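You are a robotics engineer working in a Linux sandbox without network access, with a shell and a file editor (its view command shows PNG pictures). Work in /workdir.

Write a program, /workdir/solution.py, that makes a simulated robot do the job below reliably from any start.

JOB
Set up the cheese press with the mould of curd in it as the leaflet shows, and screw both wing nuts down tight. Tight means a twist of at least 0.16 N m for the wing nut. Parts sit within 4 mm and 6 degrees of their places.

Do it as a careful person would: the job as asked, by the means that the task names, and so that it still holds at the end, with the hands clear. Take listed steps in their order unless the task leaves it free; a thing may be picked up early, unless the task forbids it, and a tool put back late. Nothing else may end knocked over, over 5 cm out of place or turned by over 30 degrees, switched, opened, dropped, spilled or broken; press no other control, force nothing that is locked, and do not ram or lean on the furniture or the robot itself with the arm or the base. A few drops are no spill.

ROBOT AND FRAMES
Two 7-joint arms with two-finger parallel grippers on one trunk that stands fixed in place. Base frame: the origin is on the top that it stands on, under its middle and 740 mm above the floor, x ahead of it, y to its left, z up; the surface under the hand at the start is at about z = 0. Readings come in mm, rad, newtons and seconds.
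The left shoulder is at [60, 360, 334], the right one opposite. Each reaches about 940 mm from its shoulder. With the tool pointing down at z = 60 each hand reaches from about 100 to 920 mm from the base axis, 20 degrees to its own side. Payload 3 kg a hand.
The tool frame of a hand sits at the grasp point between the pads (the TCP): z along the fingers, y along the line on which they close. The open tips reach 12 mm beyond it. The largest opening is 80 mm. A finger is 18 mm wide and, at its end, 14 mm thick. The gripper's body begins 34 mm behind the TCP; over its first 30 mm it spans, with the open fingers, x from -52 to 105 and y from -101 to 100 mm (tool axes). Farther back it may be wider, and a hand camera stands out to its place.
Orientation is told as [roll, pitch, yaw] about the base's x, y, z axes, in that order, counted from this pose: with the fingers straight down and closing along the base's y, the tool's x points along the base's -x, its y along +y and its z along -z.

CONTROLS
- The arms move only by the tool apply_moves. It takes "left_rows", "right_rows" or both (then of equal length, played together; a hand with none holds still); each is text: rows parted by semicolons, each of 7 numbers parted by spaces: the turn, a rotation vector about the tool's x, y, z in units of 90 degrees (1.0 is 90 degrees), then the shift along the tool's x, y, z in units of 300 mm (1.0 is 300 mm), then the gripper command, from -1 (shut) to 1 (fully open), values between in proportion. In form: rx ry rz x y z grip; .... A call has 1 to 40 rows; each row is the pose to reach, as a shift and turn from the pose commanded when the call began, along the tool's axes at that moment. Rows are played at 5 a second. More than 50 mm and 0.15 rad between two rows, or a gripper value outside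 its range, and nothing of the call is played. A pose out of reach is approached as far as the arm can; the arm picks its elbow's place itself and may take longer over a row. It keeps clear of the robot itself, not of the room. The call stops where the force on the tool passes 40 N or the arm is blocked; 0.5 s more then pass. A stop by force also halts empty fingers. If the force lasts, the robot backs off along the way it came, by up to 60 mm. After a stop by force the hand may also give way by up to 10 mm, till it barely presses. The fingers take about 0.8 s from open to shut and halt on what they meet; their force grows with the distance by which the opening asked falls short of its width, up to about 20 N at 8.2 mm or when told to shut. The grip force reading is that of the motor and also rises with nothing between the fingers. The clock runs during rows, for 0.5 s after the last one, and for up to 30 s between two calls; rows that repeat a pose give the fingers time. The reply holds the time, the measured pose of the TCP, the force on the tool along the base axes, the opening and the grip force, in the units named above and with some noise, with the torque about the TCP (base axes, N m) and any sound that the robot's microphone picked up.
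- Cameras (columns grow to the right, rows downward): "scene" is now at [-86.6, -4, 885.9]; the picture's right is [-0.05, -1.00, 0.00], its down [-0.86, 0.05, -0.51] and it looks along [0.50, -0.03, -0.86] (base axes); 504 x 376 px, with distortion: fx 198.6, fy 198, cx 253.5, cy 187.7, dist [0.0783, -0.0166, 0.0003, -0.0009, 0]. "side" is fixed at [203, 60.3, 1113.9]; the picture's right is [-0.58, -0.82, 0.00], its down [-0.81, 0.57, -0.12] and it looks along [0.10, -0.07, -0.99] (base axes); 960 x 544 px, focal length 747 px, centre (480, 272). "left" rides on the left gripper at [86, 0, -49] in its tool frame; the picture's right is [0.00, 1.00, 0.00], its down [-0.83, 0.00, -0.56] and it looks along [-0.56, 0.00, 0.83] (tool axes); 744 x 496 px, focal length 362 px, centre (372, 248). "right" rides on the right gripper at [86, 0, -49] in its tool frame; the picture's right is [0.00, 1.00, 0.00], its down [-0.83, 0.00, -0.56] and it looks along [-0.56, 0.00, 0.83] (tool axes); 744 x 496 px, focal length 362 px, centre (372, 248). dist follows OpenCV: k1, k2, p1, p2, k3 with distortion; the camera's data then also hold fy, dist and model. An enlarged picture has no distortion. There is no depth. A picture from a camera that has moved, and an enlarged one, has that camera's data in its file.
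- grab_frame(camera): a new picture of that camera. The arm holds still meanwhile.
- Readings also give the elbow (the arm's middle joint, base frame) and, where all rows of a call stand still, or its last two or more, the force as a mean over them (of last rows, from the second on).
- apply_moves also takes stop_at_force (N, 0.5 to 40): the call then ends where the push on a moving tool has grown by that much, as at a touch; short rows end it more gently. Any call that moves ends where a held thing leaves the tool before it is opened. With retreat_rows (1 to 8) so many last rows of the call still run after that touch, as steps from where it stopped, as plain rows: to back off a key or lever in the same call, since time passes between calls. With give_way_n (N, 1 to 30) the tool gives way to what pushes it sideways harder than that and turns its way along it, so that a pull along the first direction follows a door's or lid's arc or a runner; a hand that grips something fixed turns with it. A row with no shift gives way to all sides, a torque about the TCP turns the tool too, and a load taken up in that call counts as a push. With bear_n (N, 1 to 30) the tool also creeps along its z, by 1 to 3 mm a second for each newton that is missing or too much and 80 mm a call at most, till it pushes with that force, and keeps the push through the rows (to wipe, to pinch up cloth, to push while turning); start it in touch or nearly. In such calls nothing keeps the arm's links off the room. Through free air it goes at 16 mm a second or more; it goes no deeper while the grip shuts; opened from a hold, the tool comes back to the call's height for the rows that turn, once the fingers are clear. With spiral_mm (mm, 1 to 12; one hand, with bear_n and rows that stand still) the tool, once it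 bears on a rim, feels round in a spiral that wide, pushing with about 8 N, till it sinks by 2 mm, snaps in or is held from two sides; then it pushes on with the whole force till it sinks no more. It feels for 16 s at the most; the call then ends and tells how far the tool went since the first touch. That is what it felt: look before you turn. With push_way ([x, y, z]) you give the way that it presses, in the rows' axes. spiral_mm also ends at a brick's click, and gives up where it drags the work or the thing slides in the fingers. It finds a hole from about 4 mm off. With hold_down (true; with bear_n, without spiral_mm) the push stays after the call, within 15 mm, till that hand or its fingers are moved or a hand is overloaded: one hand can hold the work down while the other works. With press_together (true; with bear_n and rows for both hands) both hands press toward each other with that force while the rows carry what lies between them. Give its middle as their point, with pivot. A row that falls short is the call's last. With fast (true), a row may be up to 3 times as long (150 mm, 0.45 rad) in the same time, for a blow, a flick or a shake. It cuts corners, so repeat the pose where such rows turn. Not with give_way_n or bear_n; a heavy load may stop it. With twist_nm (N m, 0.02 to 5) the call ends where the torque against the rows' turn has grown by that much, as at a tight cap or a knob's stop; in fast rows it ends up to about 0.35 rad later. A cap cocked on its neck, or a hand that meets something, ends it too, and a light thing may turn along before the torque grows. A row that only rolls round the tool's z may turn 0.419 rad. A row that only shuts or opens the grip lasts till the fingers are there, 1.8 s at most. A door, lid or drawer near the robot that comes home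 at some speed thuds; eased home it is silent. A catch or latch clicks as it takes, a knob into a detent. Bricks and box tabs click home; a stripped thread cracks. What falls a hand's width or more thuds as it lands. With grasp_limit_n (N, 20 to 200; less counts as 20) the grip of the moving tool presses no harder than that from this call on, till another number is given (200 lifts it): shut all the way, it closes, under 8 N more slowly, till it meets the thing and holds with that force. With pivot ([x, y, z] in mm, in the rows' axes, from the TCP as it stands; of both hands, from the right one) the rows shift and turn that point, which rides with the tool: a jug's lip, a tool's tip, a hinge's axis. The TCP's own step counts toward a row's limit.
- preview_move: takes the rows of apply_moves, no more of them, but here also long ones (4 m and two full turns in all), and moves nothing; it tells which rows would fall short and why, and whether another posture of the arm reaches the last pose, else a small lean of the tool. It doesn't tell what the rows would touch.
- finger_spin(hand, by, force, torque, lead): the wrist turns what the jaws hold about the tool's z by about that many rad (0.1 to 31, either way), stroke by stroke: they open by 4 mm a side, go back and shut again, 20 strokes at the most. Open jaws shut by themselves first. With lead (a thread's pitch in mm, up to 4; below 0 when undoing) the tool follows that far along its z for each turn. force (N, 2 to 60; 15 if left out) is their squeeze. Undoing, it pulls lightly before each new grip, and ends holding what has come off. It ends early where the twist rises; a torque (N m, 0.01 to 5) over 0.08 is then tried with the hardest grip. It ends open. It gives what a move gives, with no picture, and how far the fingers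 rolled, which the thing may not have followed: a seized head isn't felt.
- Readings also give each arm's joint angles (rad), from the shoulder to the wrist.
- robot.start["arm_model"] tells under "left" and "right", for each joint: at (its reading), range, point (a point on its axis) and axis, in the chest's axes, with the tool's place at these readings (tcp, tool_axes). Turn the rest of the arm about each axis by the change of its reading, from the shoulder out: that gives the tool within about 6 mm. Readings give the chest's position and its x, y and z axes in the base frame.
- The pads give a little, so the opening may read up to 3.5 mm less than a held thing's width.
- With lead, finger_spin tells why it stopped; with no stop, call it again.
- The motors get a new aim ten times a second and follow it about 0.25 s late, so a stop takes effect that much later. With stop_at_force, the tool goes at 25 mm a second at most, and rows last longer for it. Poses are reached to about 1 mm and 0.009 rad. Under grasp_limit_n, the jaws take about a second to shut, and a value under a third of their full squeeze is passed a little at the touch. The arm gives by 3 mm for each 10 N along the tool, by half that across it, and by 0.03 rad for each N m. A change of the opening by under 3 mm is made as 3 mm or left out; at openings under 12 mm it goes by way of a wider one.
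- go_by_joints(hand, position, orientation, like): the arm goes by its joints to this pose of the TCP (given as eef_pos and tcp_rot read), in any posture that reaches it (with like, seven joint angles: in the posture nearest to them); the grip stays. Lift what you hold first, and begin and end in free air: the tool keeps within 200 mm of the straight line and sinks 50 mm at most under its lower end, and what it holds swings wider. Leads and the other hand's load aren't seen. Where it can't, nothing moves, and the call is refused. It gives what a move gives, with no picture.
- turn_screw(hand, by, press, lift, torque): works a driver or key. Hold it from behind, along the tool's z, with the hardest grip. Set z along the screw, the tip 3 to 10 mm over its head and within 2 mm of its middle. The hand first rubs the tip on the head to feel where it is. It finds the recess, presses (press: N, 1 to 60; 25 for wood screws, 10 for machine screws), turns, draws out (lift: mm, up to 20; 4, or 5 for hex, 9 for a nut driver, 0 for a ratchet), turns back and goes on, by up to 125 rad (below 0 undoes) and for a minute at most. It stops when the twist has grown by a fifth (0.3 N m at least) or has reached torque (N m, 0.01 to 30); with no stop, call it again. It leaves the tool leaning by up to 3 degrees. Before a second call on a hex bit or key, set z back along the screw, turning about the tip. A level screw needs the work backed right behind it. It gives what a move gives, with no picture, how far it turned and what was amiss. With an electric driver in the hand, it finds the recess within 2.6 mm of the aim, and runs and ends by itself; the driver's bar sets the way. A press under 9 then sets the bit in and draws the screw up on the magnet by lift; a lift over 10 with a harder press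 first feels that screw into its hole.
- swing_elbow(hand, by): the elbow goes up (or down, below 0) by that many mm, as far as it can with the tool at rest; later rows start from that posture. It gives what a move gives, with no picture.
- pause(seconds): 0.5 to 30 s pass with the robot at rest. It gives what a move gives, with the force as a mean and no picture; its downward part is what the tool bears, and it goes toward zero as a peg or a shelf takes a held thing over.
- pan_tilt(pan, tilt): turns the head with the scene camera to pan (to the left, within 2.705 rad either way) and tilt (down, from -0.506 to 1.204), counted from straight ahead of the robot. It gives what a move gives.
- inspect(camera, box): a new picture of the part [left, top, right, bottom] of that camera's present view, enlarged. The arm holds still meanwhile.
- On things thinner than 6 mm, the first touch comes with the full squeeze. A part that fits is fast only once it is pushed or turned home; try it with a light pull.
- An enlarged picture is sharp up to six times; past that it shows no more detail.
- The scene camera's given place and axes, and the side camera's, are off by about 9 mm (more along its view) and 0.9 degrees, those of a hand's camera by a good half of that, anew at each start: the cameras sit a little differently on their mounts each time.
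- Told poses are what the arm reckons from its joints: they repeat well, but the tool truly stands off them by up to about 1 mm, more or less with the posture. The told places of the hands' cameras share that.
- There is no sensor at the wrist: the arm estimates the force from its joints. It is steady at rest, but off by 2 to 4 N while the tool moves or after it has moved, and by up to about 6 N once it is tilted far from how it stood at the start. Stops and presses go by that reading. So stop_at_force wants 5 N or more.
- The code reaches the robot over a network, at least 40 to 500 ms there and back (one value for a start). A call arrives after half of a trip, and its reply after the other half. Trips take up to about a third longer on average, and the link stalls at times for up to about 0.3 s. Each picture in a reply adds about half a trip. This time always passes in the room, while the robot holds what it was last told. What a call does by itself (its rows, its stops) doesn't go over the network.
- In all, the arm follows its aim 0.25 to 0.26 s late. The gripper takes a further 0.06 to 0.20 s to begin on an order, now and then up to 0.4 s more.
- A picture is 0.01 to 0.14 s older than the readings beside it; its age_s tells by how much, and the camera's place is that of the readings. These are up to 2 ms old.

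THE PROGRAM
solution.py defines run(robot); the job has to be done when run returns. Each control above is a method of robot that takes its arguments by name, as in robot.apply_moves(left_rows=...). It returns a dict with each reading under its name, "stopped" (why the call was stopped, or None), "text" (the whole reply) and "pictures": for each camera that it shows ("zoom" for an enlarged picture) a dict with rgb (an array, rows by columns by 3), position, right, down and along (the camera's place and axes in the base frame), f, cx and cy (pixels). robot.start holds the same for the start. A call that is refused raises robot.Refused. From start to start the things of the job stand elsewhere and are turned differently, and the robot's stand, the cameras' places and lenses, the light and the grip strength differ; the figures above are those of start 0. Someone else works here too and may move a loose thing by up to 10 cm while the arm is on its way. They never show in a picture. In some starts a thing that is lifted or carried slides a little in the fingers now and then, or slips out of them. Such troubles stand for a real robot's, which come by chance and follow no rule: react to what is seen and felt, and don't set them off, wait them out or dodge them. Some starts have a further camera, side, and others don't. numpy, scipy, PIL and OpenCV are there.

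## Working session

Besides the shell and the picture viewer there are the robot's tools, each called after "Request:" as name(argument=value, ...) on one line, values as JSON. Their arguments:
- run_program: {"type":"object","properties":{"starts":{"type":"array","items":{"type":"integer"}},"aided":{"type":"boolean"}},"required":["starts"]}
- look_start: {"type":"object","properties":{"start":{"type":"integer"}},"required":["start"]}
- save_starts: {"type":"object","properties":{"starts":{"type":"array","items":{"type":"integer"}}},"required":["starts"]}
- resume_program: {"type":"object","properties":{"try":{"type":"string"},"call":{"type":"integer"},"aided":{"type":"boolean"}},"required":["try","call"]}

Start 0 reads:
time: 0.0
left_eef_pos: [654.8, 174.1, 359.6]
left_tcp_rot: [0.0, -0.002, 0.0]
left_wrist_force: [0.0, 0.0, 0.0]
left_wrist_torque: [0.0, 0.0, 0.0]
left_opening: 79.9
left_grip_force: 0.1
left_joint angles: [0.229, 0.211, 0.082, 1.724, -0.017, 1.206, 0.314]
left_elbow: [201.1, 320.0, 626.0]
right_eef_pos: [476.7, -205.8, 300.1]
right_tcp_rot: [0.0, 0.002, 0.0]
right_wrist_force: [0.0, 0.0, 0.0]
right_wrist_torque: [0.0, 0.0, 0.0]
right_opening: 79.9
right_grip_force: 0.0
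right_joint angles: [1.096, -0.358, -0.712, 2.445, -0.278, 0.991, 0.571]
right_elbow: [84.0, -430.8, 652.2]
chest position: [-0.1, -0.1, 334.0]
chest axes: [[1.0, 0.0, 0.0], [0.0, 1.0, 0.0], [0.0, 0.0, 1.0]]
head pan, tilt: [-0.054, 1.042]
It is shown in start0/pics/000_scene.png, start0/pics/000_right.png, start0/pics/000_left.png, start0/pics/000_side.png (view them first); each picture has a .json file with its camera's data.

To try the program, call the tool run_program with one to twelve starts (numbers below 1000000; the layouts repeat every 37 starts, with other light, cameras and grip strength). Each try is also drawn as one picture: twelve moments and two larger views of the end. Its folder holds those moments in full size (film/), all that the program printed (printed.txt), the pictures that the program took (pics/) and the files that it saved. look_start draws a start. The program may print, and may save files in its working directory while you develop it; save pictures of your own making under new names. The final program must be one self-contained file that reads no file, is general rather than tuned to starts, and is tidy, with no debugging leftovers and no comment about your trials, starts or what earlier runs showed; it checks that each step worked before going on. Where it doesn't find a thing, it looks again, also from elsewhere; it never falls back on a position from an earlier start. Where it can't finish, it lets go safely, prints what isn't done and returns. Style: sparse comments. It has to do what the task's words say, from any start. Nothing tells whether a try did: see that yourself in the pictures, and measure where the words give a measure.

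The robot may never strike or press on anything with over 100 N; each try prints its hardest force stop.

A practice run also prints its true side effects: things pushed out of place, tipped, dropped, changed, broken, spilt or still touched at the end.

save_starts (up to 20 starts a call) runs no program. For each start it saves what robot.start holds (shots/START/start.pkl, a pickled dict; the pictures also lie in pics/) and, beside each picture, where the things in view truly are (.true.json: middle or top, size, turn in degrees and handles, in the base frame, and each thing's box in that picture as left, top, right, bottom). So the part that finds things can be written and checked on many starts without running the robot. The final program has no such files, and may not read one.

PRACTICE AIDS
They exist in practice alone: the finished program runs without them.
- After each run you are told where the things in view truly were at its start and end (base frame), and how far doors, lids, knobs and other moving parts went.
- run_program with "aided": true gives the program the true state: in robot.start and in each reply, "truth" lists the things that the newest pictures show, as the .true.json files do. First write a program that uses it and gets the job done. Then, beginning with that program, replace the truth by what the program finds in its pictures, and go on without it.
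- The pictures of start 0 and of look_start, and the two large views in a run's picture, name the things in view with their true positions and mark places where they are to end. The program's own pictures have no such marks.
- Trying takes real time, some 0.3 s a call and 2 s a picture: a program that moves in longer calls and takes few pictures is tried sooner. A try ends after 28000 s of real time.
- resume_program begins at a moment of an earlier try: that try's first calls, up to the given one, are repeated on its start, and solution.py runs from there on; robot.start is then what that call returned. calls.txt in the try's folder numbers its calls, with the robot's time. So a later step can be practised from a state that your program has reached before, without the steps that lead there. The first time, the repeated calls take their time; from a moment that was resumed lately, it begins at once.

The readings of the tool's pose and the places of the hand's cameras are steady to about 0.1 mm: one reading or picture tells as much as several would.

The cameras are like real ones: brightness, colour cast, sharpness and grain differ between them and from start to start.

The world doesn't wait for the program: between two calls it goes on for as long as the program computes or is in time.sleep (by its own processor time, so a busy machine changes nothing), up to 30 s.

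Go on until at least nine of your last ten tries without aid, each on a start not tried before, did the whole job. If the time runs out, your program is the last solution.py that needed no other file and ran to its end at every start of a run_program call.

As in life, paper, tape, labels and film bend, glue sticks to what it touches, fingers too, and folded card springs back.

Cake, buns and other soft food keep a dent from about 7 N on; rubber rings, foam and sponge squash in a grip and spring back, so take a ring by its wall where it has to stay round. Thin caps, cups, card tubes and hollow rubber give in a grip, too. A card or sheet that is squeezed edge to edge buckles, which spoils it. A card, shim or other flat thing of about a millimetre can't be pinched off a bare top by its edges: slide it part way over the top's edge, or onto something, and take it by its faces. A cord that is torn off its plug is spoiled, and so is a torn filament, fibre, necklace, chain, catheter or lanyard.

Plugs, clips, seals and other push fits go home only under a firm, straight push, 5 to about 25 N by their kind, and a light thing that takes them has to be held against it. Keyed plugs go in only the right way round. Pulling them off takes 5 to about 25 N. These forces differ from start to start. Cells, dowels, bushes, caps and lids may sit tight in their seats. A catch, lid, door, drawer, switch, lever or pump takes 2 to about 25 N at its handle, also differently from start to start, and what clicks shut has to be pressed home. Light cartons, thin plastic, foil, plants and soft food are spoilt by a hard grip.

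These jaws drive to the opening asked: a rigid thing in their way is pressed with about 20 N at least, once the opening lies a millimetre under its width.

```bash
cd /workdir; ls -laR . | head -50; cat start0/pics/*.json; nproc; free -g; python3 -c "import cv2, scipy, numpy, sys; print(cv2.__version__, scipy.__version__, numpy.__version__, sys.version)"
```

```text
.:
total 16
drwxr-xr-x  4 agent agent 4096 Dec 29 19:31 .
drwxr-xr-x 22 root  root  4096 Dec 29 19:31 ..
drwxr-xr-x  2 agent agent 4096 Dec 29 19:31 pics
drwxr-xr-x  3 agent agent 4096 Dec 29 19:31 start0

./pics:
total 8
drwxr-xr-x 2 agent agent 4096 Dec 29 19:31 .
drwxr-xr-x 4 agent agent 4096 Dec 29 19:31 ..

./start0:
total 12
drwxr-xr-x 3 agent agent 4096 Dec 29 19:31 .
drwxr-xr-x 4 agent agent 4096 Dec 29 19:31 ..
drwxr-xr-x 2 agent agent 4096 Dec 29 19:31 pics

./start0/pics:
total 2056
drwxr-xr-x 2 agent agent   4096 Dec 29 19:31 .
drwxr-xr-x 3 agent agent   4096 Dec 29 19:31 ..
-rw-r--r-- 1 agent agent    192 Jan  1  1970 000_left.json
-rw-r--r-- 1 agent agent 457789 Jan  1  1970 000_left.png
-rw-r--r-- 1 agent agent    193 Jan  1  1970 000_right.json
-rw-r--r-- 1 agent agent 514770 Jan  1  1970 000_right.png
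-rw-r--r-- 1 agent agent    273 Jan  1  1970 000_scene.json
-rw-r--r-- 1 agent agent 270010 Jan  1  1970 000_scene.png
-rw-r--r-- 1 agent agent    195 Jan  1  1970 000_side.json
-rw-r--r-- 1 agent agent 835218 Jan  1  1970 000_side.png
{"position": [568.6, 174.3, 408.3], "right": [0.0014, 1.0, 0.0006], "down": [0.8263, -0.0015, 0.5632], "along": [0.5632, -0.0003, -0.8263], "f": 361.7, "cx": 372.0, "cy": 248.0, "age_s": 0.04}{"position": [390.9, -204.7, 349.3], "right": [0.0011, 1.0, 0.0013], "down": [0.8281, -0.0016, 0.5605], "along": [0.5605, 0.0006, -0.8281], "f": 361.7, "cx": 372.0, "cy": 248.0, "age_s": 0.032}{"position": [-86.6, -4.0, 885.9], "right": [-0.0543, -0.9985, 0.0], "down": [-0.8618, 0.0468, -0.5052], "along": [0.5044, -0.0274, -0.863], "f": 198.6, "cx": 253.5, "cy": 187.7, "fy": 198.0, "dist": [0.0783, -0.0166, 0.0003, -0.0009, 0], "model": "radial", "age_s": 0.047}{"position": [203.0, 60.3, 1113.9], "right": [-0.5775, -0.8164, 0.0], "down": [-0.8101, 0.5731, -0.1237], "along": [0.101, -0.0715, -0.9923], "f": 747.3, "cx": 480.0, "cy": 272.0, "age_s": 0.089}2
               total        used        free      shared  buff/cache   available
Mem:               3           0           3           0           0           3
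Swap:              0           0           0
4.12.0 1.16.1 2.3.5 3.13.15 (main, Aug  5 2026, 12:25:43) [GCC 15.3.0]
```

View /workdir/start0/pics/000_scene.png

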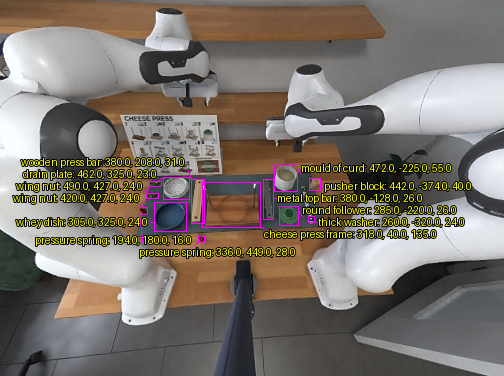

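View /workdir/start0/pics/000_right.png

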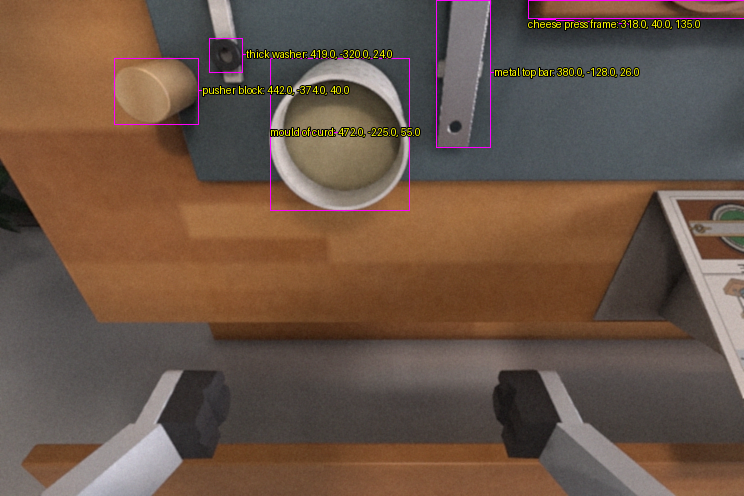

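View /workdir/start0/pics/000_left.png

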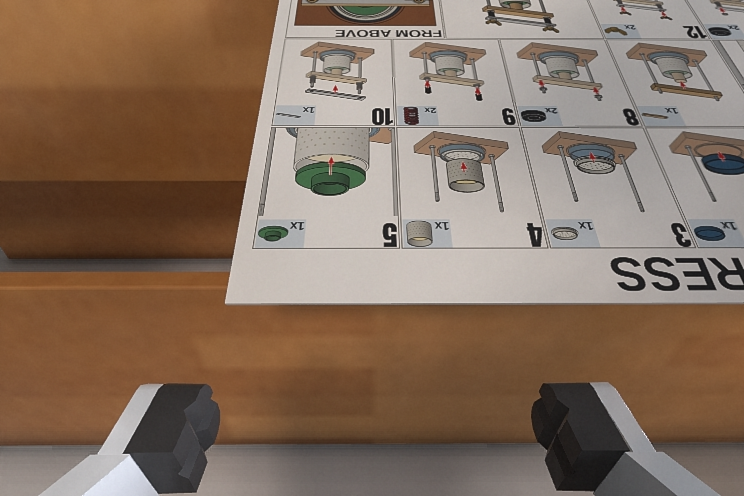

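View /workdir/start0/pics/000_side.png

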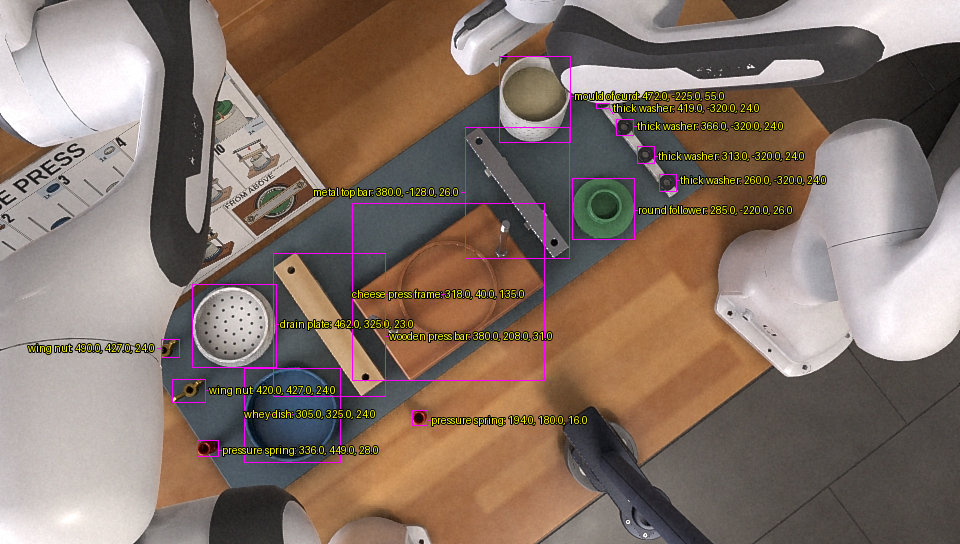

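Request:
save_starts(starts=[0,1,2,3,4,5,6,7,8,9,10,11,12,13,14,15,16,17,18,19])

```text
shots/0: start.pkl, pics/000_scene.true.json, pics/000_right.true.json, pics/000_left.true.json, pics/000_side.true.json
shots/1: start.pkl, pics/000_scene.true.json, pics/000_right.true.json, pics/000_left.true.json, pics/000_side.true.json
shots/2: start.pkl, pics/000_scene.true.json, pics/000_right.true.json, pics/000_left.true.json, pics/000_side.true.json
shots/3: start.pkl, pics/000_scene.true.json, pics/000_right.true.json, pics/000_left.true.json, pics/000_side.true.json
shots/4: start.pkl, pics/000_scene.true.json, pics/000_right.true.json, pics/000_left.true.json, pics/000_side.true.json
shots/5: start.pkl, pics/000_scene.true.json, pics/000_right.true.json, pics/000_left.true.json, pics/000_side.true.json
shots/6: start.pkl, pics/000_scene.true.json, pics/000_right.true.json, pics/000_left.true.json, pics/000_side.true.json
shots/7: start.pkl, pics/000_scene.true.json, pics/000_right.true.json, pics/000_left.true.json, pics/000_side.true.json
shots/8: start.pkl, pics/000_scene.true.json, pics/000_right.true.json, pics/000_left.true.json, pics/000_side.true.json
shots/9: start.pkl, pics/000_scene.true.json, pics/000_right.true.json, pics/000_left.true.json, pics/000_side.true.json
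shots/10: start.pkl, pics/000_scene.true.json, pics/000_right.true.json, pics/000_left.true.json, pics/000_side.true.json
shots/11: start.pkl, pics/000_scene.true.json, pics/000_right.true.json, pics/000_left.true.json, pics/000_side.true.json
shots/12: start.pkl, pics/000_scene.true.json, pics/000_right.true.json, pics/000_left.true.json, pics/000_side.true.json
shots/13: start.pkl, pics/000_scene.true.json, pics/000_right.true.json, pics/000_left.true.json, pics/000_side.true.json
shots/14: start.pkl, pics/000_scene.true.json, pics/000_right.true.json, pics/000_left.true.json, pics/000_side.true.json
shots/15: start.pkl, pics/000_scene.true.json, pics/000_right.true.json, pics/000_left.true.json, pics/000_side.true.json
shots/16: start.pkl, pics/000_scene.true.json, pics/000_right.true.json, pics/000_left.true.json, pics/000_side.true.json
shots/17: start.pkl, pics/000_scene.true.json, pics/000_right.true.json, pics/000_left.true.json, pics/000_side.true.json
shots/18: start.pkl, pics/000_scene.true.json, pics/000_right.true.json, pics/000_left.true.json, pics/000_side.true.json
shots/19: start.pkl, pics/000_scene.true.json, pics/000_right.true.json, pics/000_left.true.json, pics/000_side.true.json
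```

Request:
save_starts(starts=[20,21,22,23,24,25,26,27,28,29,30,31,32,33,34,35,36])

```text
shots/20: start.pkl, pics/000_scene.true.json, pics/000_right.true.json, pics/000_left.true.json, pics/000_side.true.json
shots/21: start.pkl, pics/000_scene.true.json, pics/000_right.true.json, pics/000_left.true.json, pics/000_side.true.json
shots/22: start.pkl, pics/000_scene.true.json, pics/000_right.true.json, pics/000_left.true.json, pics/000_side.true.json
shots/23: start.pkl, pics/000_scene.true.json, pics/000_right.true.json, pics/000_left.true.json, pics/000_side.true.json
shots/24: start.pkl, pics/000_scene.true.json, pics/000_right.true.json, pics/000_left.true.json, pics/000_side.true.json
shots/25: start.pkl, pics/000_scene.true.json, pics/000_right.true.json, pics/000_left.true.json, pics/000_side.true.json
shots/26: start.pkl, pics/000_scene.true.json, pics/000_right.true.json, pics/000_left.true.json, pics/000_side.true.json
shots/27: start.pkl, pics/000_scene.true.json, pics/000_right.true.json, pics/000_left.true.json, pics/000_side.true.json
shots/28: start.pkl, pics/000_scene.true.json, pics/000_right.true.json, pics/000_left.true.json, pics/000_side.true.json
shots/29: start.pkl, pics/000_scene.true.json, pics/000_right.true.json, pics/000_left.true.json, pics/000_side.true.json
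shots/30: start.pkl, pics/000_scene.true.json, pics/000_right.true.json, pics/000_left.true.json, pics/000_side.true.json
shots/31: start.pkl, pics/000_scene.true.json, pics/000_right.true.json, pics/000_left.true.json, pics/000_side.true.json
shots/32: start.pkl, pics/000_scene.true.json, pics/000_right.true.json, pics/000_left.true.json, pics/000_side.true.json
shots/33: start.pkl, pics/000_scene.true.json, pics/000_right.true.json, pics/000_left.true.json, pics/000_side.true.json
shots/34: start.pkl, pics/000_scene.true.json, pics/000_right.true.json, pics/000_left.true.json, pics/000_side.true.json
shots/35: start.pkl, pics/000_scene.true.json, pics/000_right.true.json, pics/000_left.true.json, pics/000_side.true.json
shots/36: start.pkl, pics/000_scene.true.json, pics/000_right.true.json, pics/000_left.true.json, pics/000_side.true.json
```

```bash
cd /workdir; ls shots/0 shots/0/pics; cat shots/0/pics/000_side.true.json; echo; python3 -c "
import pickle
d=pickle.load(open('shots/0/start.pkl','rb'))
for k,v in d.items():
    if k=='pictures':
        for c,p in v.items(): print(c,{a:(b.shape if a=='rgb' else b) for a,b in p.items()})
    else: print(k,repr(v))
"
```

```text
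shots/0:
pics
start.pkl

shots/0/pics:
000_left.json
000_left.png
000_left.true.json
000_right.json
000_right.png
000_right.true.json
000_scene.json
000_scene.png
000_scene.true.json
000_side.json
000_side.png
000_side.true.json
{"time_s": 0.0, "things": [{"name": "cheese press frame", "centre": [318.0, 40.0, 135.0], "size": [240.0, 150.0, 245.0], "yaw": -90.0, "tilt": 0, "foot_top_z": [12.0, 257.0], "box": [352, 203, 544, 380]}, {"name": "whey dish", "centre": [305.0, 325.0, 24.0], "size": [132.0, 132.0, 24.0], "yaw": -90.0, "tilt": 0, "foot_top_z": [12.0, 36.0], "box": [244, 368, 340, 462]}, {"name": "drain plate", "centre": [462.0, 325.0, 23.0], "size": [121.0, 121.0, 22.0], "yaw": -90.0, "tilt": 0, "foot_top_z": [12.0, 34.0], "box": [192, 284, 276, 367]}, {"name": "mould of curd", "centre": [472.0, -225.0, 55.0], "size": [100.0, 100.0, 85.0], "yaw": -90.0, "tilt": 0, "foot_top_z": [12.0, 97.0], "box": [499, 56, 570, 142]}, {"name": "round follower", "centre": [285.0, -220.0, 26.0], "size": [92.0, 92.0, 28.0], "yaw": -90.0, "tilt": 0, "foot_top_z": [12.0, 40.0], "box": [572, 178, 634, 239]}, {"name": "pusher block", "centre": [442.0, -374.0, 40.0], "size": [40.0, 40.0, 55.0], "yaw": 29.0, "tilt": 0, "foot_top_z": [12.0, 67.0]}, {"name": "wooden press bar", "centre": [380.0, 208.0, 31.0], "size": [226.0, 40.0, 18.0], "yaw": 0.0, "tilt": 0, "foot_top_z": [22.0, 40.0], "box": [273, 253, 385, 396]}, {"name": "metal top bar", "centre": [380.0, -128.0, 26.0], "size": [226.0, 28.0, 8.0], "yaw": 0.0, "tilt": 0, "foot_top_z": [22.0, 30.0], "box": [465, 127, 569, 258]}, {"name": "thick washer", "centre": [260.0, -320.0, 24.0], "size": [24.0, 24.0, 7.0], "yaw": -90.0, "tilt": 0, "foot_top_z": [20.0, 27.0], "box": [659, 174, 676, 191]}, {"name": "thick washer", "centre": [366.0,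 -320.0, 24.0], "size": [24.0, 24.0, 7.0], "yaw": -90.0, "tilt": 0, "foot_top_z": [20.0, 27.0], "box": [616, 119, 633, 135]}, {"name": "pressure spring", "centre": [194.0, 180.0, 16.0], "size": [20.0, 19.0, 32.0], "yaw": -24.0, "tilt": 0, "foot_top_z": [0.0, 32.0], "box": [412, 410, 427, 425]}, {"name": "thick washer", "centre": [313.0, -320.0, 24.0], "size": [24.0, 24.0, 7.0], "yaw": -90.0, "tilt": 0, "foot_top_z": [20.0, 27.0], "box": [637, 146, 654, 163]}, {"name": "thick washer", "centre": [419.0, -320.0, 24.0], "size": [24.0, 24.0, 7.0], "yaw": -90.0, "tilt": 0, "foot_top_z": [20.0, 27.0], "box": [596, 103, 609, 108]}, {"name": "pressure spring", "centre": [336.0, 449.0, 28.0], "size": [20.0, 19.0, 32.0], "yaw": -32.0, "tilt": 0, "foot_top_z": [12.0, 44.0], "box": [197, 440, 218, 456]}, {"name": "wing nut", "centre": [420.0, 427.0, 24.0], "size": [50.0, 19.0, 24.0], "yaw": -90.0, "tilt": 0, "foot_top_z": [12.0, 36.0], "box": [172, 379, 205, 402]}, {"name": "wing nut", "centre": [490.0, 427.0, 24.0], "size": [50.0, 19.0, 24.0], "yaw": -90.0, "tilt": 0, "foot_top_z": [12.0, 36.0], "box": [161, 339, 179, 357]}]}
stopped None
text 'time: 0.0\nleft_eef_pos: [654.8, 174.1, 359.6]\nleft_tcp_rot: [0.0, -0.002, 0.0]\nleft_wrist_force: [0.0, 0.0, 0.0]\nleft_wrist_torque: [0.0, 0.0, 0.0]\nleft_opening: 79.9\nleft_grip_force: 0.1\nleft_joint angles: [0.229, 0.211, 0.082, 1.724, -0.017, 1.206, 0.314]\nleft_elbow: [201.1, 320.0, 626.0]\nright_eef_pos: [476.7, -205.8, 300.1]\nright_tcp_rot: [0.0, 0.002, 0.0]\nright_wrist_force: [0.0, 0.0, 0.0]\nright_wrist_torque: [0.0, 0.0, 0.0]\nright_opening: 79.9\nright_grip_force: 0.0\nright_joint angles: [1.096, -0.358, -0.712, 2.445, -0.278, 0.991, 0.571]\nright_elbow: [84.0, -430.8, 652.2]\nchest position: [-0.1, -0.1, 334.0]\nchest axes: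 [[1.0, 0.0, 0.0], [0.0, 1.0, 0.0], [0.0, 0.0, 1.0]]\nhead pan, tilt: [-0.054, 1.042]'
time 0.0
left_eef_pos [654.8, 174.1, 359.6]
left_tcp_rot [0.0, -0.002, 0.0]
left_wrist_force [0.0, 0.0, 0.0]
left_wrist_torque [0.0, 0.0, 0.0]
left_opening 79.9
left_grip_force 0.1
left_joint angles [0.229, 0.211, 0.082, 1.724, -0.017, 1.206, 0.314]
left_elbow [201.1, 320.0, 626.0]
right_eef_pos [476.7, -205.8, 300.1]
right_tcp_rot [0.0, 0.002, 0.0]
right_wrist_force [0.0, 0.0, 0.0]
right_wrist_torque [0.0, 0.0, 0.0]
right_opening 79.9
right_grip_force 0.0
right_joint angles [1.096, -0.358, -0.712, 2.445, -0.278, 0.991, 0.571]
right_elbow [84.0, -430.8, 652.2]
chest position [-0.1, -0.1, 334.0]
chest axes [[1.0, 0.0, 0.0], [0.0, 1.0, 0.0], [0.0, 0.0, 1.0]]
head pan, tilt [-0.054, 1.042]
scene {'position': array([-86.6,  -4. , 885.9]), 'right': array([-0.0543, -0.9985,  0.    ]), 'down': array([-0.8618,  0.0468, -0.5052]), 'along': array([ 0.5044, -0.0274, -0.863 ]), 'f': 198.6, 'cx': 253.5, 'cy': 187.7, 'fy': 198.0, 'dist': array([ 0.0783, -0.0166,  0.0003, -0.0009,  0.    ]), 'model': 'radial', 'age_s': 0.047, 'rgb': (376, 504, 3)}
right {'position': array([ 390.9, -204.7,  349.3]), 'right': array([0.0011, 1.    , 0.0013]), 'down': array([ 0.8281, -0.0016,  0.5605]), 'along': array([ 5.605e-01,  6.000e-04, -8.281e-01]), 'f': 361.7, 'cx': 372.0, 'cy': 248.0, 'age_s': 0.032, 'rgb': (496, 744, 3)}
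left {'position': array([568.6, 174.3, 408.3]), 'right': array([1.4e-03, 1.0e+00, 6.0e-04]), 'down': array([ 0.8263, -0.0015,  0.5632]), 'along': array([ 5.632e-01, -3.000e-04, -8.263e-01]), 'f': 361.7, 'cx': 372.0, 'cy': 248.0, 'age_s': 0.04, 'rgb': (496, 744, 3)}
side {'position': array([ 203. ,   60.3, 1113.9]), 'right': array([-0.5775, -0.8164,  0.    ]), 'down': array([-0.8101,  0.5731, -0.1237]), 'along': array([ 0.101 , -0.0715, -0.9923]), 'f': 747.3, 'cx': 480.0, 'cy': 272.0, 'age_s': 0.089, 'rgb': (544, 960, 3)}
arm_model {'left': {'at': [0.22864, 0.21066, 0.08151, 1.72404, -0.0178, 1.20585, 0.31381], 'range': [[-2.86234, 2.86234], [-1.72788, 1.72788], [-2.86234, 2.86234], [0.10472, 3.03687], [-2.86234, 2.86234], [-0.57596, 3.12414], [-3.64774, 2.07694]], 'point': [[60.0, 360.0, 0.0], [60.0, 360.0, 0.0], [124.4, 345.0, 309.0], [201.2, 320.3, 291.8], [570.8, 201.5, 232.5], [570.8, 201.5, 232.5], [654.6, 174.2, 125.6]], 'axis': [[0.0, 0.0, -1.0], [0.2266, 0.974, 0.0], [-0.2037, 0.0474, -0.9779], [0.3034, 0.9527, -0.017], [-0.8888, 0.2894, 0.3554], [0.3095, 0.9509, -0.0004], [-0.0014, 0.0009, 1.0]], 'slides': [False, False, False, False, False, False, False], 'tcp': [654.8, 174.1, 25.6], 'tool_axes': [[-1.0, 0.0008, -0.0014], [0.0008, 1.0, -0.0009], [0.0014, -0.0009, -1.0]]}, 'right': {'at': [1.09554, -0.35849, -0.71227, 2.4459, -0.27698, 0.99152, 0.5709], 'range': [[-2.86234, 2.86234], [-1.72788, 1.72788], [-2.86234, 2.86234], [0.10472, 3.03687], [-2.86234, 2.86234], [-0.57596, 3.12414], [-3.64774, 2.07694]], 'point': [[60.0, -360.0, 0.0], [60.0, -360.0, 0.0], [9.3, -458.6, 296.0], [84.0, -431.3, 317.9], [403.0, -253.3, 173.5], [403.0, -253.3, 173.5], [476.9, -205.8, 66.4]], 'axis': [[0.0, 0.0, 1.0], [-0.8892, 0.4576, 0.0], [-0.1605, -0.3119, 0.9364], [-0.393, 0.8905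, 0.2293], [0.7035, 0.4517, -0.5487], [-0.54, 0.8417, 0.0007], [-0.0016, -0.0003, -1.0]], 'slides': [False, False, False, False, False, False, False], 'tcp': [476.7, -205.8, -33.6], 'tool_axes': [[-1.0, 0.0006, 0.0016], [0.0006, 1.0, -0.0003], [-0.0016, -0.0003, -1.0]]}}
```

```bash
cd /workdir; cat > lsstarts.py <<'E'
import pickle, json, glob, sys
for s in map(int, sys.argv[1:]):
    d=pickle.load(open(f'shots/{s}/start.pkl','rb'))
    T={}
    for f in glob.glob(f'shots/{s}/pics/*.true.json'):
        for t in json.load(open(f))['things']:
            T[(t['name'],tuple(t['centre']))]=t
    print('==',s,list(d['pictures']), d['left_eef_pos'],d['right_eef_pos'],d['chest position'], d['head pan, tilt'], d['pictures']['scene']['position'])
    for k in sorted(T):
        t=T[k]; print('  ',t['name'][:16].ljust(16),t['centre'],t['size'],t['yaw'],t['tilt'],t['foot_top_z'])
E
python3 lsstarts.py 1 2 3 4 5
```

```text
Traceback (most recent call last):
  File "/workdir/lsstarts.py", line 8, in <module>
    print('==',s,list(d['pictures']), d['left_eef_pos'],d['right_eef_pos'],d['chest position'], d['head pan, tilt'], d['pictures']['scene']['position'])
                                                                                                ~^^^^^^^^^^^^^^^^^^
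KeyError: 'head pan, tilt'
```

```bash
cd /workdir; mkdir -p v; python3 -c "
from PIL import Image
for k,(a,b) in enumerate([(0,12),(12,24),(24,37)]):
    W=Image.new('RGB',(504*4,376*(4 if k==2 else 3)))
    for i,s in enumerate(range(a,b)):
        W.paste(Image.open(f'shots/{s}/pics/000_scene.png'),((i%4)*504,(i//4)*376))
    W.save(f'v/scenes{k}.png')
"
```

```text
(no output)
```

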